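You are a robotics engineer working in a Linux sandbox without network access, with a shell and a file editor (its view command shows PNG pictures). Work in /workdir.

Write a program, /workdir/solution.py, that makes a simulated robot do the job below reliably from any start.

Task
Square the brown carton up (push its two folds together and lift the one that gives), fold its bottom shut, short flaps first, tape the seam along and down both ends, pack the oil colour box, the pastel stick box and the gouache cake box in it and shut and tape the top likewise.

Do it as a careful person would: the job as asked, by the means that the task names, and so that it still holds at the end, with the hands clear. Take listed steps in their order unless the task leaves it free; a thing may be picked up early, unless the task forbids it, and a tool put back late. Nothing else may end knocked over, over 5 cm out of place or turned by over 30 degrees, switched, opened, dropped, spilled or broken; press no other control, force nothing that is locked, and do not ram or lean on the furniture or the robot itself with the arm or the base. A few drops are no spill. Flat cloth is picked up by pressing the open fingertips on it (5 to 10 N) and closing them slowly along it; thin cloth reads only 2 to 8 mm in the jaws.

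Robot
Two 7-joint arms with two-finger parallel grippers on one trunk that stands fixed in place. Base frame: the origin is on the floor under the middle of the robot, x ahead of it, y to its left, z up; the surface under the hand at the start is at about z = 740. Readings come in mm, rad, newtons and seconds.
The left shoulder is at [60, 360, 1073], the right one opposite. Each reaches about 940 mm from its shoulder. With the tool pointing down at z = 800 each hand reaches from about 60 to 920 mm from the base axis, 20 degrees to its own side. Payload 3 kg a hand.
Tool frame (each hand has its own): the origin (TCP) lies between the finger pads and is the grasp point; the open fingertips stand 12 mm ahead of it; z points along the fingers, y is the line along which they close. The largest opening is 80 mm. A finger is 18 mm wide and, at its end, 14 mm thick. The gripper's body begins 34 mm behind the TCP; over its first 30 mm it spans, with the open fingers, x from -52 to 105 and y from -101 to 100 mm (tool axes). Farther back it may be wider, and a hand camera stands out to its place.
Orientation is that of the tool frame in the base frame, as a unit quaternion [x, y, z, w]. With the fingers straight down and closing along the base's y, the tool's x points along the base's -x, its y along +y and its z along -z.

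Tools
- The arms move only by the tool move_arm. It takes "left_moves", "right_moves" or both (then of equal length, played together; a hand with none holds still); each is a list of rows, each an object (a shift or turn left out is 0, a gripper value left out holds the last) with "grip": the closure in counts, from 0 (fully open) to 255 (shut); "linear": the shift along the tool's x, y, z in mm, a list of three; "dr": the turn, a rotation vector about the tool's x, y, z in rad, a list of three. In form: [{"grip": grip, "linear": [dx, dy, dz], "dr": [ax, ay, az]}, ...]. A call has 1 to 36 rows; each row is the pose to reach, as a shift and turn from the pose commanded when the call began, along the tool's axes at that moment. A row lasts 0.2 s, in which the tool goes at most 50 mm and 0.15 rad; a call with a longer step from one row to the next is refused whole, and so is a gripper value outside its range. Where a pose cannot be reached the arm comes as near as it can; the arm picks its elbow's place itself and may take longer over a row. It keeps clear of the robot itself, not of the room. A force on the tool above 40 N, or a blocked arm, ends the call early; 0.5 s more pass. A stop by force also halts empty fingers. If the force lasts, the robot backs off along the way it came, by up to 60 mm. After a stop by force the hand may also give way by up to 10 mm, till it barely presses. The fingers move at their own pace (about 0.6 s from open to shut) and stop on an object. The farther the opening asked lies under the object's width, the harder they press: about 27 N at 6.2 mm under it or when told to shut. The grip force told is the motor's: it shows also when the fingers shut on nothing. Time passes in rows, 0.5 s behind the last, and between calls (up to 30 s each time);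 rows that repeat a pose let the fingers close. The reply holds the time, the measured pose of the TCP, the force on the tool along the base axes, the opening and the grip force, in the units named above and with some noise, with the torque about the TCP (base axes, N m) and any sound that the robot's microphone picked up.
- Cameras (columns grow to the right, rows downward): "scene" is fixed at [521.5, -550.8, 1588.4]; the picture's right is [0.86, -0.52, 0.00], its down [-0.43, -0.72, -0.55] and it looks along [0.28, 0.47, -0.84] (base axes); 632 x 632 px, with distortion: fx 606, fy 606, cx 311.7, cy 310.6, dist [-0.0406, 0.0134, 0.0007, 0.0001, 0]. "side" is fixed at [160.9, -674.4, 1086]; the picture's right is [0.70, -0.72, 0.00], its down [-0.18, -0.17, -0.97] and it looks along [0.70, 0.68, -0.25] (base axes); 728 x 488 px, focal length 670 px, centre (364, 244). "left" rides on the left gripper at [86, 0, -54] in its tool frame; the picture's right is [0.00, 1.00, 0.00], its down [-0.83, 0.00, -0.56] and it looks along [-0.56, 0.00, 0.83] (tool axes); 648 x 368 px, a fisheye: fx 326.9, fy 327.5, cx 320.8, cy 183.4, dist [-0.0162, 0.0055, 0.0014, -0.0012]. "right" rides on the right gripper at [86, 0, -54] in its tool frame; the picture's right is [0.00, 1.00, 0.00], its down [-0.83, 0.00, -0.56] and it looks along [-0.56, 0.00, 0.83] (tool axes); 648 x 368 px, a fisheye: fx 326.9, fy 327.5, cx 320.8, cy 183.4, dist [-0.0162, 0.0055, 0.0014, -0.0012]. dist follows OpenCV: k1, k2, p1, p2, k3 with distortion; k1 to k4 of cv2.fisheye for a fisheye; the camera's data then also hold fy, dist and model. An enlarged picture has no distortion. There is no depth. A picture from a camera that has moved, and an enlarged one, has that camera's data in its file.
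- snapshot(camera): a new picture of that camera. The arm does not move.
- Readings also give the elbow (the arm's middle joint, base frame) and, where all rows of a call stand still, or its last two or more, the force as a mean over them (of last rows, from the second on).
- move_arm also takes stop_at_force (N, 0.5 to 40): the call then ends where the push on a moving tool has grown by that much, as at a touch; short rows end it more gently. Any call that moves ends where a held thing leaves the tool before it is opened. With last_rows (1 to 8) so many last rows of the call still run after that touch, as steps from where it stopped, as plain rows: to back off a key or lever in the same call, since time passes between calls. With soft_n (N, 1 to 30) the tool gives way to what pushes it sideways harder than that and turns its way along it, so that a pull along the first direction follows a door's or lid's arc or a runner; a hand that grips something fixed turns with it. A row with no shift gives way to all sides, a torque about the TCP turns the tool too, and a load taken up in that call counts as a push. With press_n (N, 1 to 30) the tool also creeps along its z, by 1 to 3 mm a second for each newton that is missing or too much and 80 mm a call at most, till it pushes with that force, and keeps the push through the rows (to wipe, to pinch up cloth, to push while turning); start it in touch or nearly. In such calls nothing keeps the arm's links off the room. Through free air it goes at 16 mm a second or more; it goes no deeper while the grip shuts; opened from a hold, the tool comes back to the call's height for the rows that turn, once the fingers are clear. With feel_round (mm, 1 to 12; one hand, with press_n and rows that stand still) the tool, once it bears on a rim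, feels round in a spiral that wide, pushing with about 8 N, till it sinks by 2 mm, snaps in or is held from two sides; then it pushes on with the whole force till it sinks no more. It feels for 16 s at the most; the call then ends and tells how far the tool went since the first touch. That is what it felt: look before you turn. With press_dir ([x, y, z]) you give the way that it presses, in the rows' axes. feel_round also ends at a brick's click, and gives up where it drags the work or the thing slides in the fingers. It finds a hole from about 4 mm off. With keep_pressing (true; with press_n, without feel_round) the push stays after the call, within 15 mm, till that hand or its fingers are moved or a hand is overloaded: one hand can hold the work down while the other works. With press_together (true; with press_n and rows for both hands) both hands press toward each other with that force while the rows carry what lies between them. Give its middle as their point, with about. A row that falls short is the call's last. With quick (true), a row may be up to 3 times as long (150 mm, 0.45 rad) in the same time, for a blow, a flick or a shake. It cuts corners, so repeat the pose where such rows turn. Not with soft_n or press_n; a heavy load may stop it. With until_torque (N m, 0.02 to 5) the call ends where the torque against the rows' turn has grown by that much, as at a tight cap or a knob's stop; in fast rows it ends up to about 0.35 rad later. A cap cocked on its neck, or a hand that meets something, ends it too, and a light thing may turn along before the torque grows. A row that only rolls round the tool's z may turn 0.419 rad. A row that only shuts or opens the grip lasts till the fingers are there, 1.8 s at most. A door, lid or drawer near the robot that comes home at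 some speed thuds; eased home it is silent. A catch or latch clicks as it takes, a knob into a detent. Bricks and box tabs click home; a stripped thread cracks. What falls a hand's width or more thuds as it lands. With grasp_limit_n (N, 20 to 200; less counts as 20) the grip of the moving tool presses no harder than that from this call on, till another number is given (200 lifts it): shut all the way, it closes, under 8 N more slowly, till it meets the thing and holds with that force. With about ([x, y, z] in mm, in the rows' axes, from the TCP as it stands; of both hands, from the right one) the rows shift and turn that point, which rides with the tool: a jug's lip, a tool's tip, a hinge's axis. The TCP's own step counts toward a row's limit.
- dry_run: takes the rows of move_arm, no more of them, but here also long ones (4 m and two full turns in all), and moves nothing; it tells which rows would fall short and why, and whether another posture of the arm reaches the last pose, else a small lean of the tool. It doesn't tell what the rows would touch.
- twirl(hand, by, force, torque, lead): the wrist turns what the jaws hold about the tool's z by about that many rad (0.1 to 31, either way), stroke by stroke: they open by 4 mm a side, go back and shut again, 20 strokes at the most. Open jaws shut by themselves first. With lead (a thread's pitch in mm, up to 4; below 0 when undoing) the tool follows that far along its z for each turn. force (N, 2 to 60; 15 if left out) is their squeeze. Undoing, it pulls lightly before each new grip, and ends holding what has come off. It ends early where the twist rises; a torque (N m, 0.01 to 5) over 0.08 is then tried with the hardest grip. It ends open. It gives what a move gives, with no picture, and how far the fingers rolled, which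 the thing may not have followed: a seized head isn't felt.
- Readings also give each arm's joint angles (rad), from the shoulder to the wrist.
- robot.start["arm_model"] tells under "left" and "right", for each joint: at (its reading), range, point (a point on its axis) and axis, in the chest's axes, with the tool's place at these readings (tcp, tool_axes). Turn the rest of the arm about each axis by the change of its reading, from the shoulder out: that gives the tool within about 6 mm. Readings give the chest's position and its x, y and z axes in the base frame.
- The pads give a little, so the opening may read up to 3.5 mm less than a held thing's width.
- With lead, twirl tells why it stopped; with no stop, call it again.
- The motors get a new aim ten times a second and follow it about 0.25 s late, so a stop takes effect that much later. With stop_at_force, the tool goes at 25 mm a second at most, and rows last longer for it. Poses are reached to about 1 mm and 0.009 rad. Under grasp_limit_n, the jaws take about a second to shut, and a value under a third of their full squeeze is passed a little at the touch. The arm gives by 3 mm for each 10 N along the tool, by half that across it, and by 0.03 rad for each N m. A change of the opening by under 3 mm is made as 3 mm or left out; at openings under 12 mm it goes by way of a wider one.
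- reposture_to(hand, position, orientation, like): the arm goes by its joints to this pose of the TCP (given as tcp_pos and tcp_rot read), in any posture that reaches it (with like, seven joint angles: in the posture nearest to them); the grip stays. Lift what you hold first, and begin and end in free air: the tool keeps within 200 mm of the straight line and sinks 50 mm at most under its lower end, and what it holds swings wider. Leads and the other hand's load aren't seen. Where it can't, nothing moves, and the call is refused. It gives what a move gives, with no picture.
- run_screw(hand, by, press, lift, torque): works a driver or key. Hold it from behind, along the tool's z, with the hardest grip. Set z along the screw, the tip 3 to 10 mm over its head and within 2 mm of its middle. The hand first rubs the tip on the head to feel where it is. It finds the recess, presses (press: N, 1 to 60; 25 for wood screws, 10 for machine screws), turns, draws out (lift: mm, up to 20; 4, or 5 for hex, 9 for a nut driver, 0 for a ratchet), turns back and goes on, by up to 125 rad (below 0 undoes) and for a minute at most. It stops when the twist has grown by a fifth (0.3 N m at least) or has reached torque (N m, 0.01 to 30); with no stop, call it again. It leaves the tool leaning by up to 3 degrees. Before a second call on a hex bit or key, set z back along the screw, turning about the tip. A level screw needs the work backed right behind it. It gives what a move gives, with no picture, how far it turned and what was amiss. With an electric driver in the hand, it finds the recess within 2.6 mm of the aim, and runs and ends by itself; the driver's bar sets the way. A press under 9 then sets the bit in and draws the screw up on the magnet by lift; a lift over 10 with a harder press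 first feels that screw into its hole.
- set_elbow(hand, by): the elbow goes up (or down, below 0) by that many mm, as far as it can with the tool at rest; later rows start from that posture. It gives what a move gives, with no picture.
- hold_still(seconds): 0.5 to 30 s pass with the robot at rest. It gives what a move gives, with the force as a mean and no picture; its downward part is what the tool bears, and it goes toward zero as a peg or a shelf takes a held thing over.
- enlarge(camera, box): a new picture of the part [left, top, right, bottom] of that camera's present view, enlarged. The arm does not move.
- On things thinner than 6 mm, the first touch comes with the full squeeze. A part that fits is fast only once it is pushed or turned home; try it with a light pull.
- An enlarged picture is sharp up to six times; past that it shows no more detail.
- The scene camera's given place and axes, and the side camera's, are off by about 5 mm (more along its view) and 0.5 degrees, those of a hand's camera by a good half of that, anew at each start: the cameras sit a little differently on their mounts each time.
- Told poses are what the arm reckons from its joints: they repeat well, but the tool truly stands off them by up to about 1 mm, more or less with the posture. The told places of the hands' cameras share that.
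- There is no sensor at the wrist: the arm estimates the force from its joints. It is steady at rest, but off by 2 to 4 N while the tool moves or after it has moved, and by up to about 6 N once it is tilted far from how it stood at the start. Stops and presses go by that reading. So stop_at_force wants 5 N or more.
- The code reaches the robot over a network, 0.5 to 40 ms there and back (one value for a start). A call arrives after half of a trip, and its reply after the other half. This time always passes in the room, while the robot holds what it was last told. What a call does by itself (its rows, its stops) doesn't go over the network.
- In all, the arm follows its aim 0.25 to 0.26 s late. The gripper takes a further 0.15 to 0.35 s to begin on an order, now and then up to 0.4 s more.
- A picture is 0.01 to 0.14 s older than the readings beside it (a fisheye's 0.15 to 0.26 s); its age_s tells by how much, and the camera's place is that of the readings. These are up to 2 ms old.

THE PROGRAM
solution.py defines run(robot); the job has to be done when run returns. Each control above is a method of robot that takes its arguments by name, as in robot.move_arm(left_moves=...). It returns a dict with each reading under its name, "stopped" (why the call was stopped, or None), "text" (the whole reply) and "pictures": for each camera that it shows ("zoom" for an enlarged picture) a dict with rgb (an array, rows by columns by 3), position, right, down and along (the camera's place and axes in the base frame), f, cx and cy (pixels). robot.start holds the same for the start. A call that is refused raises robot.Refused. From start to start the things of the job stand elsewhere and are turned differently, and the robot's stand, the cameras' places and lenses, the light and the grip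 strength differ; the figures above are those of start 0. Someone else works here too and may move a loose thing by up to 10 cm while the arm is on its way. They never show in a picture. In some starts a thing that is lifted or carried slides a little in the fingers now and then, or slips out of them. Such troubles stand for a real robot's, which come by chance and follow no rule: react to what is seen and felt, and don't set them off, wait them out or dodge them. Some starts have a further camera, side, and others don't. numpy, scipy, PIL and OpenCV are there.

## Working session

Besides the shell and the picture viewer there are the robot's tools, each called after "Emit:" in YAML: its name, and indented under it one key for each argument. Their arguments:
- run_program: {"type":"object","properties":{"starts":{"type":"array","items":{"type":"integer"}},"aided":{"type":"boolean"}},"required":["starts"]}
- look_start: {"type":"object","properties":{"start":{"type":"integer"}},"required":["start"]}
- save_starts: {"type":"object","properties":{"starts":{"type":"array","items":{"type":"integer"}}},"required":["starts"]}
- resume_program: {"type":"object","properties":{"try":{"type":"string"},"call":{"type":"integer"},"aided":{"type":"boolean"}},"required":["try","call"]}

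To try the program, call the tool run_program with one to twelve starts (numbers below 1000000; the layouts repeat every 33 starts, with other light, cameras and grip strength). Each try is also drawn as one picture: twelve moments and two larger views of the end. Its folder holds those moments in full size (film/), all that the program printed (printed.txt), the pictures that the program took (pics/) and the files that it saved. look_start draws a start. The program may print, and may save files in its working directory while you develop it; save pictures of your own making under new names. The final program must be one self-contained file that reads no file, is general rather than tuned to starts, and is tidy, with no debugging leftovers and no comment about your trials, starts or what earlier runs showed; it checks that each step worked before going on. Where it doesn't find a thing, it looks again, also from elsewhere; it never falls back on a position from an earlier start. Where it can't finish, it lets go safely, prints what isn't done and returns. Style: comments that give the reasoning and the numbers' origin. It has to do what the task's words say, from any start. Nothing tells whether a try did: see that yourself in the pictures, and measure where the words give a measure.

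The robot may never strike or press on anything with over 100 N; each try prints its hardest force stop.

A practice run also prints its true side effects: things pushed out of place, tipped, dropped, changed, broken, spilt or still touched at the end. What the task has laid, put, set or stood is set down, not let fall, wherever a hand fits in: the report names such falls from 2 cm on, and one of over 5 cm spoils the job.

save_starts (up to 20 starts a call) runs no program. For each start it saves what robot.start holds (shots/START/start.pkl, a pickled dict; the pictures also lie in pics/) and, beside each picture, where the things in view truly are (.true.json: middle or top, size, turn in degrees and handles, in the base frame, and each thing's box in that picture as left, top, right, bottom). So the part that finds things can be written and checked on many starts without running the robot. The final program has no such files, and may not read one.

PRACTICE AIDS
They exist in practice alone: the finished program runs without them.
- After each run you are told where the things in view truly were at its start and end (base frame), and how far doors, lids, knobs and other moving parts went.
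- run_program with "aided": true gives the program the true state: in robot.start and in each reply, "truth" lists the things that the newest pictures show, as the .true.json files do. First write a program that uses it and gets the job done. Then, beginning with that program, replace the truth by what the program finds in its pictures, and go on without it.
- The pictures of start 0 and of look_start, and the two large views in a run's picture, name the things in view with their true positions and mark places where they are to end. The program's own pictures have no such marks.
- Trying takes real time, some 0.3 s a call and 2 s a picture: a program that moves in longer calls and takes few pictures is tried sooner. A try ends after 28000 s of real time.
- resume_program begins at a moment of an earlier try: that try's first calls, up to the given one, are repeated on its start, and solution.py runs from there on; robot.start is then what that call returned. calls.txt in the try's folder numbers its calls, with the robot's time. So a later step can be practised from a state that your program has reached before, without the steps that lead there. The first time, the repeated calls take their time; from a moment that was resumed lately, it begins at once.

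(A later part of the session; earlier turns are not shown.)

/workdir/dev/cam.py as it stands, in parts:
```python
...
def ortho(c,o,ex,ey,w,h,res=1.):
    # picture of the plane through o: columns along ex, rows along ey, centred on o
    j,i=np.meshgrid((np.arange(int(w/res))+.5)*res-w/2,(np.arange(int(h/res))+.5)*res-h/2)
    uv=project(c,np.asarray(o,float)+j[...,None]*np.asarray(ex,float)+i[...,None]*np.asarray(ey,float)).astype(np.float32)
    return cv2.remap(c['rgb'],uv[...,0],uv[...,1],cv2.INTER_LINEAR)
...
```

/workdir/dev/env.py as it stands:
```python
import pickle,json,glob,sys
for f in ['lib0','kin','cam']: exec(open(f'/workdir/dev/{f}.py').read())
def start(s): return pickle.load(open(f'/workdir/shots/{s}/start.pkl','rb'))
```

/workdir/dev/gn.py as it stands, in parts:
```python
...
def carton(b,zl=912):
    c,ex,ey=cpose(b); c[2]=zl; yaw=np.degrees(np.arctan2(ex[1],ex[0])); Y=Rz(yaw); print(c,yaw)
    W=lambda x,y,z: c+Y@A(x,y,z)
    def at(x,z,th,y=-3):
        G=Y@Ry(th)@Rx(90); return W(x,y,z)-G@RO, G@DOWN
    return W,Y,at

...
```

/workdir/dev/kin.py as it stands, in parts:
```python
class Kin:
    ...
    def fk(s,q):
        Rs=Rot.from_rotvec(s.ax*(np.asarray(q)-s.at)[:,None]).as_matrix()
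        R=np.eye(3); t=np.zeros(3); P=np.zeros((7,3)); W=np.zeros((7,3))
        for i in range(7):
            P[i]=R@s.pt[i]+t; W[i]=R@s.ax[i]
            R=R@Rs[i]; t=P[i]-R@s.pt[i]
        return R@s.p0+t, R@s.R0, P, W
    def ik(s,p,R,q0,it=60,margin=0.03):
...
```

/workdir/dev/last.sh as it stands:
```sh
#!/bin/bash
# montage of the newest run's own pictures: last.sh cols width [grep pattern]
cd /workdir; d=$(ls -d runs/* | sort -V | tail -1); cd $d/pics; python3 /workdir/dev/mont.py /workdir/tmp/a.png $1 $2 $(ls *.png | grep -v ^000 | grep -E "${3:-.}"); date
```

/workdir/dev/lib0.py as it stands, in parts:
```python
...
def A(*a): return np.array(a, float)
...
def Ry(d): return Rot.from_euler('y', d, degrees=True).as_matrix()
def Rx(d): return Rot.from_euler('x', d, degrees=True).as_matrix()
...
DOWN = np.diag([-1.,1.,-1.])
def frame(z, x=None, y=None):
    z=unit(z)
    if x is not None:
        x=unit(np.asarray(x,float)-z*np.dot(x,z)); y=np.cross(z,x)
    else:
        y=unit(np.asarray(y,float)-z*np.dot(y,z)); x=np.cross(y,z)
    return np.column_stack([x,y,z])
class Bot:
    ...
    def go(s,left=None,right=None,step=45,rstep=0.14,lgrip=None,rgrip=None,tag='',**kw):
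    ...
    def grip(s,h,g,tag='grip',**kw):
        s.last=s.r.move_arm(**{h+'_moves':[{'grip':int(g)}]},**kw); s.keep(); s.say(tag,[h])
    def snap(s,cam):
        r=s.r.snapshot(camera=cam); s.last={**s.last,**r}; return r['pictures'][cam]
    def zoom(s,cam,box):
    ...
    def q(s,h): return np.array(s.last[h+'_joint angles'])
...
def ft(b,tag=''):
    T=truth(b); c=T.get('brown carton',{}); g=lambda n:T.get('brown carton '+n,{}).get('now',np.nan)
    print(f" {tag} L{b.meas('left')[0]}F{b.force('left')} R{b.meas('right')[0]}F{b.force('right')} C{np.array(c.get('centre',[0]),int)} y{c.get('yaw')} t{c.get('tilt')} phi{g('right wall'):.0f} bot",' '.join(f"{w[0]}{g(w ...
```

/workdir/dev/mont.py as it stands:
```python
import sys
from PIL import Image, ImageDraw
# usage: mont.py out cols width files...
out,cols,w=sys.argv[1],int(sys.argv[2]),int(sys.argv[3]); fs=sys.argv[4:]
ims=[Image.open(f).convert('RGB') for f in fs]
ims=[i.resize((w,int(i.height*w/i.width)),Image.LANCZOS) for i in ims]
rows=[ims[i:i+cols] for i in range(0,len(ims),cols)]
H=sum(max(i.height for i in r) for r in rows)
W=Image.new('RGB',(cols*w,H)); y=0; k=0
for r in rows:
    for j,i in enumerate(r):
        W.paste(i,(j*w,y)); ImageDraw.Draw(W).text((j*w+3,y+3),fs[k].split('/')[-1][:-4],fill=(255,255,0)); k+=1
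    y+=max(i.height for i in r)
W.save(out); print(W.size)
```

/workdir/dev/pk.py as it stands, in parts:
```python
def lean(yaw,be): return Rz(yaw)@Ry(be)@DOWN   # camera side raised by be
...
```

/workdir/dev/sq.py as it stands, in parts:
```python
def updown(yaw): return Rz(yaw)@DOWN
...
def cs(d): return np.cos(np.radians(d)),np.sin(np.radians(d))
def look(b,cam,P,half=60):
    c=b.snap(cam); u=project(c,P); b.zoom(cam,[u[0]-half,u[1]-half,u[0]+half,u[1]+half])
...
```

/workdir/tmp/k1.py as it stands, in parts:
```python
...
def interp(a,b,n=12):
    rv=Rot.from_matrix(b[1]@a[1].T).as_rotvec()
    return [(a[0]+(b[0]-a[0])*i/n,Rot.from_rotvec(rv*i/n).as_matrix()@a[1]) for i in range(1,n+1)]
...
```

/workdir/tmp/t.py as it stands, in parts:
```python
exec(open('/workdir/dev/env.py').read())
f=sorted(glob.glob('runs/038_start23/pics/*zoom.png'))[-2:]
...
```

```bash
cd /workdir; cat >> dev/pk.py <<'E'
def short2(b,h,zl,be=10):
    sg=1 if h=='left' else -1; zh=zl-4
    W,Y,at=carton(b,zl); R=Y@lean(-90*sg,be)
    def P(d,z): return W(-sg*(111.6-d),-sg*9,z-4)-12.5*R[:,2]+A(0,0,9*cs(be)[1]),R
    def E(th,i=None,r=75,back=4):
        c,s=cs(th); i=np.interp(th,[20,45],[3,0]) if i is None else i
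        return P(r*s-1.8*c-back,r*c+1.8*s-i)
    g={h[0]+'grip':255}
    b.go(**{h:[E(0,-50),E(0,-5)]},**g,tag=None)
    b.go(**{h:[E(0)]+[E(t) for t in (7,14,22,30,45,60,75,85)]},step=8,tag=None); ft(b,'85')
    b.go(**{h:[P(50,3),P(36,0)]},step=10,tag=None); ft(b,'back')
    for d,z in ((34,-10),(32,-20),(30,-30),(28,-40)):
        b.go(**{h:[P(d,z)]},step=8,tag=None); ft(b,f'deep{z}')
    look(b,'side',W(0,0,30),110)
    b.go(**{h:[P(40,-25),P(50,20),P(50,120)]},step=25,tag=None); ft(b,'up')
def longs(b,zl,t=45):
    W,Y,at=carton(b,zl)
    def B(h,th,gap=0,r=58):
        sg=1 if h=='left' else -1; R=Y@Rx(-sg*t)@updown(-90*sg)
        co,s=cs(th); e=np.interp(th,[35,55],[9,-9])
        return W(0,sg*(76.6-r*s+(1.8+gap)*co),r*co+(1.8+gap)*s)-R[:,2]*12.5+R[:,0]*e,R
    def both(L,tag,**k):
        b.go(left=[B('left',*l) for l in L],right=[B('right',*l) for l in L],tag=None,**k); ft(b,tag)
    P={h:B(h,-22,30) for h in ('left','right')}
    b.go(**{h:[(P[h][0]+A(0,0,100),P[h][1]),P[h]] for h in P},lgrip=0,rgrip=0,tag='pre')
    for th in (-20,-5,5,12,20,30,45,60,75,88): both([(th,)],f'th{th}',step=6)
    look(b,'side',W(0,0,30),110)
    both([(70,),(45,5),(35,30)],'off',step=15)
    b.go(**{h:[(b.cmd[h][0]+A(0,sg*80,80),None)] for h,sg in (('left',1),('right',-1))},tag=None); ft(b,'away')
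    look(b,'side',W(0,0,30),110)
E
cat > dev/e1.py <<'E'
def run(robot):
    b=Bot(robot); b.snap('scene'); b.snap('side')
    b.go(left=[(A(600,250,1000),None)],right=[(A(700,-150,1000),updown(90))],tag=None)
    short2(b,'right',838)
    b.go(right=[(A(660,-300,1000),None)],tag=None); b.snap('side')
    short2(b,'left',838)
    b.go(left=[(A(620,150,1000),None)],tag=None); b.snap('side')
    longs(b,838)
E
echo 'dev/mk.sh dev/lib0.py dev/kin.py dev/cam.py dev/sq.py dev/cl.py dev/gn.py dev/fl.py dev/pk.py dev/e1.py' > dev/m; chmod +x dev/m; dev/m
```

```text
(no output)
```

Emit:
resume_program:
  try: "040_start23"
  call: 205
  aided: true

```text
start 23: the program ran to its end; ended at 325 s after 44 calls; force stops 6, the hardest at 51 N; side effects: none; picture: runs/041_start23/film.png
truly, at the start (base frame, mm): brown carton middle [675.0, -85.0, 742.0], turned -90.0 degrees; oil colour box middle [626.0, 223.0, 755.0], turned 42.0 degrees; brown carton inside top [633.0, -85.0, 818.0], turned -90.0 degrees; pastel stick box middle [867.0, 157.0, 753.0], turned 64.0 degrees; gouache cake box middle [730.0, 188.0, 751.0], turned -84.0 degrees; brown carton back bottom flap middle [589.0, -235.0, 751.0], turned to 0.0 degrees (shut 90.0, open 0.0); brown carton front bottom flap middle [589.0, -85.0, 742.0], turned to 0.0 degrees (shut 90.0, open 0.0); brown carton back wall middle [675.0, -235.0, 751.0], turned to 178.0 degrees (shut 90.0, open 0.0); brown carton right bottom flap middle [593.0, -270.0, 744.0], turned to -0.0 degrees (shut 90.0, open 0.0); brown carton left bottom flap middle [593.0, -50.0, 748.0], turned to 0.0 degrees (shut 90.0, open 0.0); brown carton right wall middle [675.0, -270.0, 744.0], turned to 2.0 degrees (shut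 90.0, open 0.0); brown carton left wall middle [675.0, -50.0, 748.0], turned to 2.0 degrees (shut 90.0, open 0.0); brown carton back top flap middle [761.0, -235.0, 751.0], turned to 0.0 degrees (shut 90.0, open 0.0); brown carton front top flap middle [761.0, -85.0, 742.0], turned to 0.0 degrees (shut 90.0, open 0.0); brown carton right top flap middle [757.0, -270.0, 744.0], turned to -0.0 degrees (shut 90.0, open 0.0); brown carton left top flap middle [757.0, -50.0, 748.0], turned to 0.0 degrees (shut 90.0, open 0.0)
truly, at the end (base frame, mm): brown carton middle [650.0, 33.0, 790.0], turned -11.0 degrees; pastel stick box middle [867.0, 157.0, 753.0], turned 64.0 degrees; gouache cake box middle [817.0, 289.0, 751.0], turned 0.0 degrees; brown carton front top flap middle [650.0, 35.0, 876.0], turned to -2.5 degrees (shut 90.0, open 0.0); brown carton back top flap middle [620.0, -119.0, 876.0], turned to -2.3 degrees (shut 90.0, open 0.0); brown carton back wall middle [620.0, -118.0, 790.0], turned to 90.1 degrees (shut 90.0, open 0.0); brown carton right top flap middle [711.0, -57.0, 850.0], turned to 65.1 degrees (shut 90.0, open 0.0); brown carton left top flap middle [559.0, -28.0, 850.0], turned to 65.9 degrees (shut 90.0, open 0.0); brown carton right wall middle [745.0, -64.0, 790.0], turned to 89.9 degrees (shut 90.0, open 0.0); brown carton front bottom flap middle [642.0, -4.0, 742.0], turned to 90.1 degrees (shut 90.0, open 0.0); brown carton back bottom flap middle [628.0, -80.0, 742.0], turned to 90.1 degrees (shut 90.0, open 0.0); brown carton left wall middle [525.0, -21.0, 790.0], turned to 89.9 degrees (shut 90.0, open 0.0); red tape gun middle [704.0, -466.0, 769.0], turned 10.0 degrees
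truly, parts that move: brown carton back bottom flap turns from 90 (shut) to 0 (open) degrees: 0 at the start, 0 to 90.2 on the way, 90.1 at the end; brown carton front bottom flap turns from 90 (shut) to 0 (open) degrees: 0 at the start, 0 to 90.2 on the way, 90.1 at the end; brown carton back wall turns from 90 (shut) to 0 (open) degrees: 178 at the start, 90.1 to 178 on the way, 90.1 at the end; brown carton right bottom flap turns from 90 (shut) to 0 (open) degrees: -0 at the start, -0 to -0 on the way, -0 at the end; brown carton left bottom flap turns from 90 (shut) to 0 (open) degrees: 0 at the start, 0 to 89.9 on the way, 89.8 at the end; brown carton right wall turns from 90 (shut) to 0 (open) degrees: 2 at the start, 2 to 89.9 on the way, 89.9 at the end; brown carton left wall turns from 90 (shut) to 0 (open) degrees: 2 at the start, 2 to 89.9 on the way, 89.9 at the end; brown carton back top flap turns from 90 (shut) to 0 (open) degrees: 0 at the start, -49.6 to 6.6 on the way, -2.3 at the end
 N
 th-5 L[655.   55.2 897.1]F[ 0.9  4.8 -0.2] R[ 616.  -140.7  898.2]F[ 0.8 -3.7  2.1] C[647  32 790] y-11.0 t90 phi87 bot rnan l90 b90 f90 top 65 66 -5 -7  stops so far: 1, the hardest at 47 N
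 th5 L[655.1  47.7 898. ]F[ 0.6 10.7 -0.1] R[ 617.8 -133.9  898.4]F[-0.4 -9.7  3. ] C[648  33 790] y-11.0 t90 phi87 bot rnan l90 b90 f90 top 65 66 1 1  stops so far: 1, the hardest at 47 N
 th12 L[654.5  43.  898.1]F[ 1.2 13.5  1.1] R[ 619.9 -128.5  899. ]F[ -0.8 -11.9   4.3] C[649  33 790] y-11.0 t90 phi90 bot rnan l90 b90 f90 top 65 66 6 6  stops so far: 1, the hardest at 47 N
 th20 L[656.6  42.  896.8]F[ 4.1 28.1  3.4] R[ 622.4 -128.4  897.6]F[ -4.  -24.2   6.9] C[650  33 790] y-11.0 t90 phi90 bot rnan l90 b90 f90 top 66 66 7 7  stops so far: 1, the hardest at 47 N
 th30 L[657.9  41.7 895.5]F[1.4 5.9 0.1] R[ 623.8 -129.9  895. ]F[ 0.8 -3.7  2.7] C[649  33 790] y-11.0 t90 phi90 bot rnan l90 b90 f90 top 65 66 6 6 stopped in row 2 (left hand): the force on the tool passed its limit a stops so far: 2, the hardest at 47 N
 th45 L[660.8  41.2 895.4]F[1.9 6.5 0.2] R[ 627.1 -131.   893.4]F[ 1.9 -4.5  4.7] C[649  32 790] y-11.0 t90 phi90 bot rnan l90 b90 f90 top 65 66 6 6 stopped in row 5 (left hand): the force on the tool passed its limit a stops so far: 3, the hardest at 47 N
 th60 L[664.2  41.4 893.6]F[1.6 7.  0.4] R[ 630.3 -130.7  892.2]F[ 0.5 -2.5  4.3] C[650  33 790] y-11.0 t90 phi90 bot rnan l90 b90 f90 top 65 66 6 6 stopped in row 5 (right hand): the force on the tool passed its limit  stops so far: 4, the hardest at 48 N
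 th75 L[665.8  41.6 889.5]F[1.7 8.2 1.1] R[ 633.6 -131.6  888.1]F[-1.  -5.1  3.2] C[650  33 790] y-11.0 t90 phi90 bot rnan l90 b90 f90 top 65 66 6 6 stopped in row 5 (left hand): the force on the tool passed its limit a stops so far: 5, the hardest at 48 N
 th88 L[667.1  42.2 883. ]F[2.9 8.  0.7] R[ 636.1 -133.3  880.7]F[-1.4 -4.9  2.9] C[650  33 790] y-11.0 t90 phi90 bot rnan l90 b90 f90 top 65 66 6 6 stopped in row 5 (left hand): the force on the tool passed its limit a stops so far: 6, the hardest at 48 N
 off L[667.9  42.  882.7]F[1.9 9.3 1.4] R[ 636.8 -133.4  880.6]F[-1.3 -6.9  3.3] C[650  33 790] y-11.0 t90 phi90 bot rnan l90 b90 f90 top 65 66 6 6 stopped in row 3 (left hand): the force on the tool passed its limit a stops so far: 7, the hardest at 51 N
 away L[668.3 122.  962.1]F[-0.1  1.9 -0.3] R[ 637.3 -212.6  960.7]F[0.9 0.9 2.1] C[650  33 790] y-11.0 t90 phi90 bot rnan l90 b90 f90 top 65 66 -2 -2  stops so far: 7, the hardest at 51 N
```

```bash
cd /workdir; sed 's/stops so far.*//' runs/041_start23/printed.txt | cut -c1-200| head -20; dev/last.sh 4 380 'zoom'
```

```text
cmd restored
[634.5 -43.5 838. ] -7.949359169746949
 85 L[599.4 250.9 998.9]F[ 0.5 -0.5  1.4] R[676.5 -37.5 855.9]F[-0.9  1.   4.6] C[642  35 790] y-7.0 t90 phi87 bot rnan l90 b90 f90 top 84 0 -22 -22  
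 back L[599.3 250.9 999. ]F[ 0.6 -0.5  1.5] R[710.4 -41.7 848.7]F[-4.1  1.5  3.8] C[677  32 790] y-8.0 t90 phi87 bot rnan l90 b90 f90 top 90 0 -22 -22  
 deep-10 L[599.4 250.9 998.9]F[ 0.4 -0.8  1.2] R[712.4 -42.  838.4]F[-2.6  3.4  5. ] C[679  32 790] y-8.0 t90 phi87 bot rnan l90 b90 f90 top 100 0 -22 -22  
 deep-20 L[599.4 250.9 998.9]F[ 0.4 -0.6  1.4] R[715.1 -42.5 828.9]F[-0.8  4.3  5.2] C[679  31 790] y-8.0 t90 phi87 bot rnan l90 b90 f90 top 110 0 -22 -22  
 deep-30 L[599.4 251.  998.9]F[ 0.4 -0.7  1.5] R[717.7 -43.6 819.3]F[1.3 3.6 6.5] C[679  31 790] y-8.0 t90 phi87 bot rnan l90 b90 f90 top 120 0 -22 -22  
 deep-40 L[599.4 250.9 998.9]F[ 0.4 -0.6  1.4] R[719.7 -44.5 809.3]F[0.4 3.1 5.8] C[679  31 790] y-8.0 t90 phi87 bot rnan l90 b90 f90 top 129 0 -22 -22  
 up L[599.7 250.9 998.7]F[ 1.  -0.8  1.5] R[697.3 -39.9 967.7]F[-0.4  1.2  0. ] C[679  31 790] y-8.0 t90 phi87 bot rnan l90 b90 f90 top 65 0 -22 -22  
[671.5 -45.  838. ] -8.238960575635218
 85 L[630.5 -48.6 855.5]F[2.  0.5 4.1] R[ 660.5 -297.  1000.5]F[-1.3  2.6  2.2] C[678  28 790] y-10.0 t90 phi87 bot rnan l90 b90 f90 top 65 85 -22 -22  
 back L[595.  -44.2 847.5]F[ 2.6 -1.   2.6] R[ 660.5 -297.  1000.5]F[-1.2  2.8  2.1] C[648  32 790] y-11.0 t90 phi87 bot rnan l90 b90 f90 top 65 92 -22 -22  
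 deep-10 L[593.9 -43.9 837.4]F[ 2.  -1.4  2.9] R[ 660.5 -297.  1000.5]F[-1.2  2.7  2.2] C[647  32 790] y-11.0 t90 phi87 bot rnan l90 b90 f90 top 65 101 -22 -22  
 deep-20 L[591.4 -43.5 828. ]F[1.5 0.1 3. ] R[ 660.5 -296.9 1000.5]F[-1.2  2.7  2.2] C[647  32 790] y-11.0 t90 phi87 bot rnan l90 b90 f90 top 72 111 -22 -22  
 deep-30 L[589.2 -43.3 818.4]F[0.  1.5 5.6] R[ 660.4 -296.9 1000.6]F[-1.2  2.8  2.1] C[647  32 790] y-11.0 t90 phi87 bot rnan l90 b90 f90 top 79 121 -22 -22  
 deep-40 L[587.2 -43.2 807.9]F[ 1.6 -0.1  5.3] R[ 660.5 -296.9 1000.5]F[-1.   2.8  2.1] C[647  32 790] y-11.0 t90 phi87 bot rnan l90 b90 f90 top 87 130 -22 -22  
 up L[609.5 -46.1 966.6]F[-0.5 -0.4 -1.5] R[ 660.5 -297.  1000.4]F[-0.3  2.4  2.1] C[647  32 790] y-11.0 t90 phi87 bot rnan l90 b90 f90 top 65 66 -22 -22  
[635.5 -44.  838. ] -11.360236042757286
[309.1] pre | l p[663.9  97.7 881.4] e[ 0.2  1.5 -0.9] a0.2 F[0.3 2.4 0. ] o80.2 | r p[ 607.1 -182.9  882.5] e[-0.2  1.3  0.2] a0.4 F[-0.3 -1.2  2.2] o80.2 // 
 th-20 L[657.4  68.5 892.6]F[1.2 3.1 0.4] R[ 612.8 -154.2  894.4]F[ 0.9 -0.4  0.6] C[647  32 790] y-11.0 t90 phi87 bot rnan l90 b90 f90 top 65 66 -19 -22  
(1520, 254)
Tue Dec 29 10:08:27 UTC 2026
```

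View /workdir/tmp/a.png

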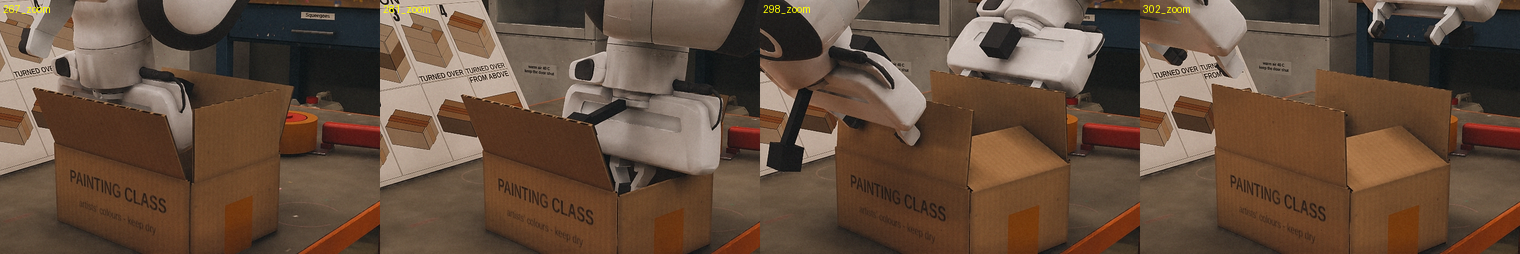

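```bash
cd /workdir
cat > tmp/ov.py <<'E'
exec(open('/workdir/dev/env.py').read())
ims=[]
for s in range(33):
    S=start(s); c=S['pictures']['scene']
    im=ortho(c,A(750,-80,740),(0,-1,0),(-1,0,0),1300,800,5.5)
    for x in (500,600,700): 
        Y=int((1150-x)/5.5); im[Y,:12]=(255,255,0); im[Y,-12:]=(255,255,0); im[Y,::6]=(255,255,0)
    cv2.putText(im,str(s),(14,14),0,0.5,(0,255,255),1); ims.append(im)
ims+= [ims[0]*0]*2
Image.fromarray(np.vstack([np.hstack(ims[i:i+7]) for i in range(0,35,7)])).save('/workdir/tmp/a.png')
E
python3 tmp/ov.py
```

```text
(no output)
```

View /workdir/tmp/a.png

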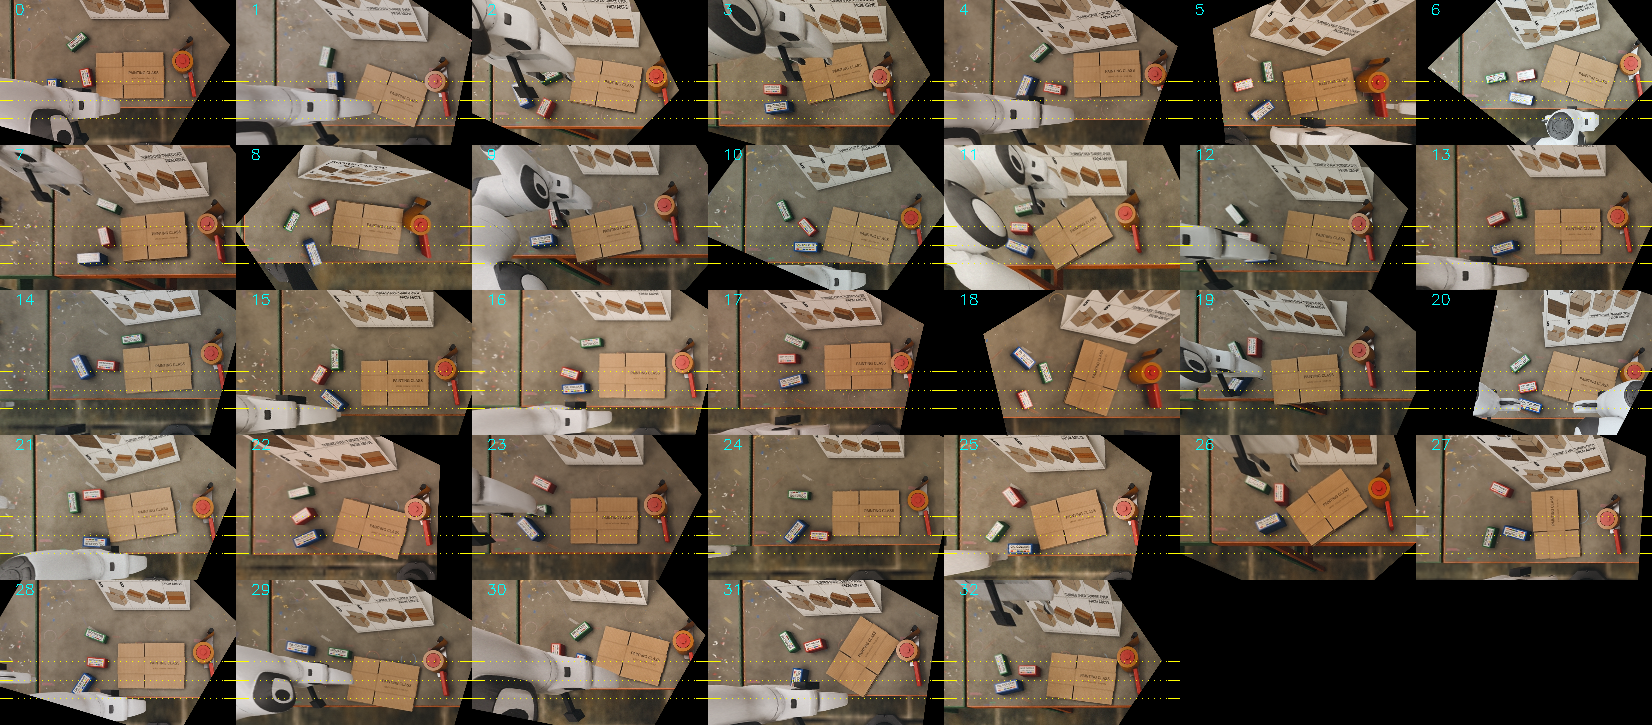

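```bash
cd /workdir
cat >> dev/pk.py <<'E'
def hold(b,zl):
    W,Y,at=carton(b,zl); RL=Y@updown(-90)
    b.go(left=[(W(0,37,120),RL),(W(0,37,60),RL)],lgrip=0,tag=None)
    b.go(left=[(W(0,37,9),RL)],step=12,tag=None); ft(b,'hold')
def lgrip(b,zl,sg,th0,h='right',r=56):
    W,Y,at=carton(b,zl)
    def P(th,x=-98,dz=0):
        c,s=cs(th); u=A(0,-sg*s,c)
        return W(*(A(x,sg*76.6,-dz)+r*u)),Y@frame((1,0,0),x=-u)
    go=lambda L,**k:b.go(**{h:L},tag=None,**k)
    go([P(th0,-150)],rgrip=110); ft(b,'pre'); print(np.degrees(b.q(h)))
    go([P(th0)],step=20); b.grip(h,255,grasp_limit_n=25); ft(b,'gripped')
    go([P(th0,dz=4)]); ft(b,'down')
    for t in (0,15,30,42):
        if t>th0: go([P(t,dz=4)],rstep=0.08); ft(b,f't{t}')
    look(b,'side',W(-50,0,30),110)
    if sg<0: b.go(left=[(W(0,40,110),None),(W(0,230,150),None)],tag=None); ft(b,'left off')
    for t in (55,62,68,74): go([P(t,dz=3)],rstep=0.08); ft(b,f't{t}')
    look(b,'side',W(-50,0,30),110); print(np.degrees(b.q(h)))
    go([P(42,dz=0)],rstep=0.1); ft(b,'back')
    b.grip(h,110); go([P(42,-150)],step=20); ft(b,'out')
E
cat > dev/e1.py <<'E'
def run(robot):
    b=Bot(robot); b.snap('scene'); b.snap('side')
    b.go(right=[(A(520,-250,1000),Ry(-45)@updown(30)),(A(450,-150,920),Ry(-90)@DOWN)],tag='level')
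    hold(b,838)
    lgrip(b,838,-1,-22)
    lgrip(b,838,1,-22)
    b.go(right=[(A(430,-250,950),Ry(-60)@DOWN)],tag='off'); b.snap('side'); ft(b)
E
dev/m; grep -n -B3 -A1 '309.1' runs/041_start23/calls.txt
```

```text
230-230 304.3 s move_arm
231-231 305.8 s move_arm
232-232 305.8 s snapshot
233:233 309.1 s move_arm
234-234 310.8 s move_arm
```

Emit:
resume_program:
  try: "041_start23"
  call: 232
  aided: true

```text
start 23: the program ran to its end; ended at 353 s after 46 calls; force stops 0; side effects: none; picture: runs/042_start23/film.png
truly, at the start (base frame, mm): brown carton middle [675.0, -85.0, 742.0], turned -90.0 degrees; oil colour box middle [626.0, 223.0, 755.0], turned 42.0 degrees; brown carton inside top [633.0, -85.0, 818.0], turned -90.0 degrees; pastel stick box middle [867.0, 157.0, 753.0], turned 64.0 degrees; gouache cake box middle [730.0, 188.0, 751.0], turned -84.0 degrees; brown carton back bottom flap middle [589.0, -235.0, 751.0], turned to 0.0 degrees (shut 90.0, open 0.0); brown carton front bottom flap middle [589.0, -85.0, 742.0], turned to 0.0 degrees (shut 90.0, open 0.0); brown carton back wall middle [675.0, -235.0, 751.0], turned to 178.0 degrees (shut 90.0, open 0.0); brown carton right bottom flap middle [593.0, -270.0, 744.0], turned to -0.0 degrees (shut 90.0, open 0.0); brown carton left bottom flap middle [593.0, -50.0, 748.0], turned to 0.0 degrees (shut 90.0, open 0.0); brown carton right wall middle [675.0, -270.0, 744.0], turned to 2.0 degrees (shut 90.0, open 0.0); brown carton left wall middle [675.0, -50.0, 748.0], turned to 2.0 degrees (shut 90.0, open 0.0); brown carton back top flap middle [761.0, -235.0, 751.0], turned to 0.0 degrees (shut 90.0, open 0.0); brown carton front top flap middle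 [761.0, -85.0, 742.0], turned to 0.0 degrees (shut 90.0, open 0.0); brown carton right top flap middle [757.0, -270.0, 744.0], turned to -0.0 degrees (shut 90.0, open 0.0); brown carton left top flap middle [757.0, -50.0, 748.0], turned to 0.0 degrees (shut 90.0, open 0.0)
truly, at the end (base frame, mm): brown carton middle [583.0, -66.0, 790.0], turned 28.0 degrees; oil colour box middle [624.0, -129.0, 759.0], turned 117.0 degrees; brown carton inside top [619.0, -133.0, 748.0], turned 28.0 degrees; pastel stick box middle [867.0, 157.0, 753.0], turned 64.0 degrees; gouache cake box middle [817.0, 289.0, 751.0], turned 0.0 degrees; brown carton left top flap middle [554.0, -167.0, 850.0], turned to 65.8 degrees (shut 90.0, open 0.0); brown carton left wall middle [524.0, -185.0, 790.0], turned to 87.4 degrees (shut 90.0, open 0.0); brown carton front top flap middle [579.0, -58.0, 875.0], turned to -12.4 degrees (shut 90.0, open 0.0); brown carton back top flap middle [666.0, -207.0, 875.0], turned to -16.2 degrees (shut 90.0, open 0.0); brown carton left bottom flap middle [557.0, -165.0, 745.0], turned to 89.7 degrees (shut 90.0, open 0.0); brown carton back wall middle [661.0, -198.0, 790.0], turned to 92.6 degrees (shut 90.0, open 0.0); brown carton front bottom flap middle [601.0, -99.0, 742.0], turned to 90.1 degrees (shut 90.0, open 0.0); brown carton back bottom flap middle [643.0, -164.0, 742.0], turned to 90.1 degrees (shut 90.0, open 0.0); brown carton right top flap middle [691.0, -97.0, 850.0], turned to 65.0 degrees (shut 90.0, open 0.0); brown carton right wall middle [721.0, -79.0, 790.0], turned to 87.4 degrees (shut 90.0, open 0.0); brown carton right bottom flap middle [688.0, -98.0, 745.0], turned to 89.7 degrees (shut 90.0, open 0.0)
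truly, parts that move: brown carton back bottom flap turns from 90 (shut) to 0 (open) degrees: 0 at the start, 0 to 90.2 on the way, 90.1 at the end; brown carton front bottom flap turns from 90 (shut) to 0 (open) degrees: 0 at the start, 0 to 90.2 on the way, 90.1 at the end; brown carton back wall turns from 90 (shut) to 0 (open) degrees: 178 at the start, 92.6 to 178 on the way, 92.6 at the end; brown carton right bottom flap turns from 90 (shut) to 0 (open) degrees: -0 at the start, -0 to 89.9 on the way, 89.7 at the end; brown carton left bottom flap turns from 90 (shut) to 0 (open) degrees: 0 at the start, 0 to 89.9 on the way, 89.7 at the end; brown carton right wall turns from 90 (shut) to 0 (open) degrees: 2 at the start, 2 to 87.4 on the way, 87.4 at the end; brown carton left wall turns from 90 (shut) to 0 (open) degrees: 2 at the start, 2 to 87.4 on the way, 87.4 at the end; brown carton back top flap turns from 90 (shut) to 0 (open) degrees: 0 at the start, -21.7 to 0 on the way, -16.2 at the end
y-8.0 t90 phi87 bot r90 l90 b90 f90 top 65 66 -16 -4  right hand out of reach, approached as far as the arm can: row 1 (row 1: joint 5, 7 at its end (1 is at the shoulder); short by 5.0 mm and 0.07 rad) stops so far: 1, the hardest at 47 N
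 t62 L[681.  181.6 987.2]F[ 0.7 -0.2  1.5] R[557.4  51.6 893.6]F[0.3 3.2 3.8] C[650  36 790] y-8.0 t90 phi87 bot r90 l90 b90 f90 top 65 66 -16 -3  right hand out of reach, approached as far as the arm can: row 1 (row 1: joint 5, 7 at its end (1 is at the shoulder); short by 5.0 mm and 0.07 rad) stops so far: 1, the hardest at 47 N
 t68 L[681.  181.6 987.2]F[0.6 0.  1.7] R[557.4  52.  894.4]F[0.1 3.5 4.1] C[650  36 791] y-8.0 t90 phi87 bot r90 l90 b90 f90 top 65 66 -16 -3  right hand out of reach, approached as far as the arm can: row 1 (row 1: joint 5, 7 at its end (1 is at the shoulder); short by 5.0 mm and 0.07 rad) stops so far: 1, the hardest at 47 N
 t74 L[681.  181.6 987.2]F[0.9 0.1 1.5] R[557.   52.2 894.9]F[-0.4  3.5  4.7] C[650  36 791] y-9.0 t91 phi87 bot r90 l90 b90 f90 top 65 66 -16 -3  right hand out of reach, approached as far as the arm can: row 1 (row 1: joint 5, 7 at its end (1 is at the shoulder); short by 5.0 mm and 0.07 rad) stops so far: 1, the hardest at 47 N
[  -9.9   75.2   66.9  123.1 -163.4  114.7  119.4]
 back L[681.  181.5 987.2]F[ 0.8 -0.3  1.8] R[556.5  51.  895.9]F[0.2 2.5 3.8] C[649  36 792] y-9.0 t91 phi87 bot r90 l90 b90 f90 top 65 66 -16 -3  right hand out of reach, approached as far as the arm can: row 1 (row 1: joint 5, 7 at its end (1 is at the shoulder); short by 6.0 mm and 0.087 rad) stops so far: 1, the hardest at 47 N
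[350.2] grip | r p[556.7  51.3 896.3] e[0.2 0.3 0.4] a1.1 F[-0.9  3.   4.8] o45.6 // stops so far: 1, the hardest at 47 N
 out L[681.  181.5 987.2]F[ 0.8 -0.2  1.9] R[556.7  51.3 896.3]F[-0.9  3.   4.7] C[648  35 790] y-8.0 t90 phi87 bot r90 l90 b90 f90 top 65 66 -16 -12  right hand out of reach, approached as far as the arm can: row 1 (row 1: joint 5, 7 at its end (1 is at the shoulder); short by 11.0 mm and 0.122 rad) stops so far: 1, the hardest at 47 N
[353.0] off | r p[ 441.1 -222.2  943.7] e[0. 0. 0.] a0.0 F[0.5 3.7 4.4] o45.6 // right hand out of reach, approached as far as the arm can: row 8 (row 8: the arm would meet the robot's body; short by 31.0 mm and 0.052 rad) // stops so far: 1, the hardest at 47 N
  L[681.  180.8 987.4]F[ 1.4 -1.2  1.7] R[ 441.1 -222.2  943.7]F[0.5 3.7 4.4] C[583 -66 790] y28.0 t90 phi87 bot r90 l90 b90 f90 top 65 66 -16 -12  taken
```

```bash
cd /workdir; cat > dev/pr <<'E'
#!/bin/bash
cd /workdir; d=$(ls -d runs/* | sort -V | tail -1); sed 's/stops so far.*//' $d/printed.txt | cut -c1-${2:-200} | head -${1:-40}
E
chmod +x dev/pr; dev/pr 16; dev/last.sh 4 380 'zoom'
```

```text
cmd restored
[312.1] level | r p[ 466.8 -173.2  941.3] e[0. 0. 0.] a0.0 F[0.7 2.7 1.8] o0.0 // right hand out of reach, approached as far as the arm can: row 15 (row 15: joint 5, 7 at its end (1 is at the shoulder
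[635.5 -44.  838. ] -11.360236042757286
 hold L[643.2  -6.  846.7]F[-0.4 -0.9  4.7] R[ 466.7 -173.2  941.4]F[0.4 2.8 2.8] C[648  32 790] y-11.0 t90 phi87 bot r90 l90 b90 f90 top 91 91 -22 -22  
[636. -44. 838.] -11.360236042757286
 pre L[643.2  -6.  846.6]F[-0.1 -1.6  3.7] R[ 467.3 -171.1  941.1]F[0.9 2.4 3.3] C[648  32 790] y-11.0 t90 phi87 bot r90 l90 b90 f90 top 91 92 -22 -22  right hand out of reach, approached as far as th
[ -67.8   54.2   85.3  167.9 -163.5   88.   119.2]
[319.4] grip | r p[ 468.1 -169.2  940.7] e[-0.2  0.2 -0.5] a0.2 F[1.1 2.7 4.8] o0.0 // 
 gripped L[643.2  -6.  846.7]F[ 0.4 -1.5  3.6] R[ 468.1 -169.2  940.7]F[1.1 2.7 4.8] C[648  32 790] y-11.0 t90 phi87 bot r90 l90 b90 f90 top 91 91 -22 -22  
 down L[643.2  -6.  846.6]F[ 0.1 -1.3  3.8] R[ 470.1 -167.5  940.7]F[-0.2  1.9  3.7] C[648  32 790] y-11.0 t90 phi87 bot r90 l90 b90 f90 top 91 91 -22 -22  right hand out of reach, approached as far a
 t0 L[643.2  -6.4 846.6]F[ 1.2 -2.8  3.3] R[ 474.  -161.1  937.7]F[-0.1  2.   4.2] C[648  32 790] y-11.0 t90 phi87 bot r90 l90 b90 f90 top 91 91 -22 -22  right hand out of reach, approached as far as 
 t15 L[643.4  -6.2 847.1]F[ 1.9 -2.5  3.2] R[527.5 -86.3 887.4]F[-0.5  2.6  5.1] C[650  36 790] y-8.0 t90 phi87 bot r90 l90 b90 f90 top 91 91 -16 -22  
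 t30 L[643.4  -6.2 846.8]F[ 1.1 -1.6  3.3] R[530.8 -72.9 882.1]F[-0.3  1.4  3.7] C[650  36 790] y-8.0 t90 phi87 bot r90 l90 b90 f90 top 91 91 -16 -22  
 t42 L[643.4  -6.1 846.8]F[ 1.2 -2.5  3. ] R[532.4 -63.8 875.8]F[-1.1  2.3  2.8] C[650  36 790] y-8.0 t90 phi87 bot r90 l90 b90 f90 top 91 91 -16 -22  
 left off L[680.9 182.1 987.3]F[0.3 0.7 1.4] R[532.3 -63.7 875.7]F[-1.   3.5  3. ] C[650  36 790] y-8.0 t90 phi87 bot r90 l90 b90 f90 top 65 66 -16 -22  
 t55 L[681.2 181.9 987.2]F[0.7 0.2 1.2] R[533.7 -55.7 866.6]F[-1.4  2.   3.3] C[650  36 790] y-8.0 t90 phi87 bot r90 l90 b90 f90 top 65 66 -16 -22  
(1520, 254)
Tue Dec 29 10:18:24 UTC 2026
```

View /workdir/tmp/a.png

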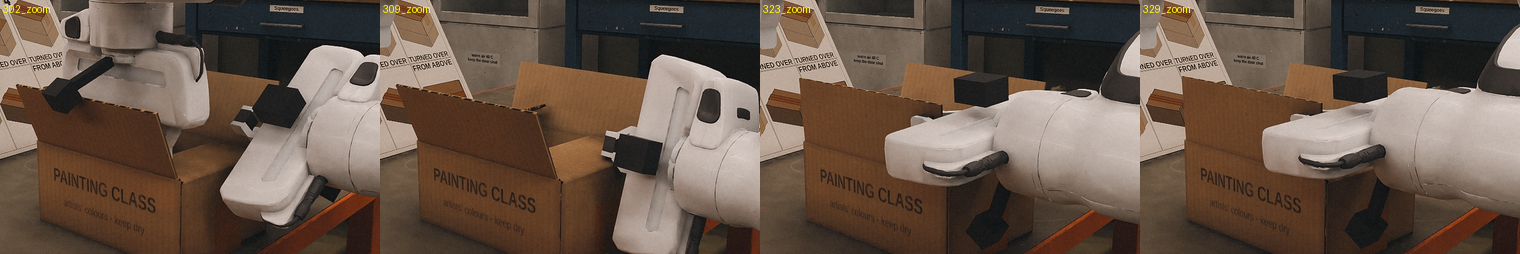

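```bash
cd /workdir; cat > tmp/k1.py <<'E'
exec(open('/workdir/dev/env.py').read()); exec(open('/workdir/dev/sq.py').read())
S=start(23); K={h:Kin(S,h) for h in ('left','right')}
print(np.degrees(K['right'].lo),np.degrees(K['right'].hi)); print(np.degrees(K['left'].lo),np.degrees(K['left'].hi))
rng=np.random.default_rng(0)
def track(k,poses,n=40):
    out=[]
    for _ in range(n):
        q=k.lo+(k.hi-k.lo)*rng.random(7); Q=[]
        for p,R in poses:
            q2,e=k.ik(p,R,q,it=80 if not Q else 25,margin=0.1)
            if e>0 or Q and np.abs(q2-q).max()>0.9: break
            q=q2; Q.append(q)
        else:
            Q=np.array(Q); m=np.degrees(np.minimum(Q-k.lo,k.hi-Q).min()); out.append((m,np.degrees(Q[0]),np.degrees(Q[-1]),k.fk(Q[0])[2][3]))
    return sorted(out,key=lambda o:-o[0])
for h in ('right','left'):
 for cx,zl in ((565,838),(685,912)):
  for sg in (-1,1):
   for cam in (1,-1):
    for pitch in (0,25):
        P=[]
        for th in (-22,0,20,45,68):
            c,s=cs(th); u=A(0,-sg*s,c); z=A(1,0,0)*cs(pitch)[0]-u*cs(pitch)[1]
            P.append((A(cx-98,-90+sg*76.6,zl)+56*u,frame(z,x=cam*u)))
        o=track(K[h],P,16)
        print(h,cx,'flap',sg,'cam',cam,'pitch',pitch,len(o),*( [f'{o[0][0]:.0f}',o[0][1].round(),'elbow',o[0][3].round()] if o else []))
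E
python3 tmp/k1.py | sed 's/\. / /g'
```

```text
[-164  -99 -164    6 -164  -33 -209.] [164  99 164 174 164 179 119.]
[-164  -99 -164    6 -164  -33 -209.] [164  99 164 174 164 179 119.]
right 565 flap -1 cam 1 pitch 0 10 14 [ 103   29  -54  160 -129   70   35.] elbow [  81 -153 1325.]
right 565 flap -1 cam 1 pitch 25 5 6 [  88    1  -60  160 -158   49   18.] elbow [ 133 -314 1388.]
right 565 flap -1 cam -1 pitch 0 0
right 565 flap -1 cam -1 pitch 25 0
right 565 flap 1 cam 1 pitch 0 6 28 [  48   26   12  138 -122   86  -38.] elbow [ 190 -191 1320.]
right 565 flap 1 cam 1 pitch 25 1 14 [-88 -24 142 134 -94  46 -52.] elbow [ 103 -172 1337.]
right 565 flap 1 cam -1 pitch 0 1 6 [ 126   60  -66  134  -96   37 -203.] elbow [ -51  -81 1201.]
right 565 flap 1 cam -1 pitch 25 0
right 685 flap -1 cam 1 pitch 0 4 17 [ -91  -20  119  146 -147   61   24.] elbow [ 134 -216 1356.]
right 685 flap -1 cam 1 pitch 25 2 7 [ -66   25   82  142 -157   39  -16.] elbow [ 194 -458 1354.]
right 685 flap -1 cam -1 pitch 0 3 11 [ -92  -19  120  147 -147   62 -156.] elbow [ 136 -220 1358.]
right 685 flap -1 cam -1 pitch 25 0
right 685 flap 1 cam 1 pitch 0 3 28 [  58   23  -12  127 -128   66  -43.] elbow [ 179 -202 1333.]
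right 685 flap 1 cam 1 pitch 25 0
right 685 flap 1 cam -1 pitch 0 1 7 [ 111   58  -72  122 -111   30 -202.] elbow [  33  -70 1220.]
right 685 flap 1 cam -1 pitch 25 0
left 565 flap -1 cam 1 pitch 0 6 45 [  59   43   11  107 -114   84  -53.] elbow [ 189  118 1251.]
left 565 flap -1 cam 1 pitch 25 6 20 [ 55  38  12 103 -91  69 -67.] elbow [ 193  137 1271.]
left 565 flap -1 cam -1 pitch 0 0
left 565 flap -1 cam -1 pitch 25 0
left 565 flap 1 cam 1 pitch 0 8 37 [ -62  -47  122  137 -104   50   21.] elbow [  -3   97 1257.]
left 565 flap 1 cam 1 pitch 25 4 20 [ -29   49   74  147 -144   80  -25.] elbow [ 321  414 1262.]
left 565 flap 1 cam -1 pitch 0 0
left 565 flap 1 cam -1 pitch 25 0
left 685 flap -1 cam 1 pitch 0 3 11 [-73 -74 108  97 -65  24 -60.] elbow [  43   40 1137.]
left 685 flap -1 cam 1 pitch 25 2 14 [ 53  39   4  91 -88  59 -81.] elbow [ 214  148 1268.]
left 685 flap -1 cam -1 pitch 0 0
left 685 flap -1 cam -1 pitch 25 0
left 685 flap 1 cam 1 pitch 0 5 38 [ -76  -44  117  125 -118   43   18.] elbow [  71  105 1277.]
left 685 flap 1 cam 1 pitch 25 2 8 [ -42   83   85  134 -156   79  -61.] elbow [ 349  509 1107.]
left 685 flap 1 cam -1 pitch 0 1 6 [-68 -92 112 127  59 -24  66.] elbow [  11   40 1032.]
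left 685 flap 1 cam -1 pitch 25 0
```

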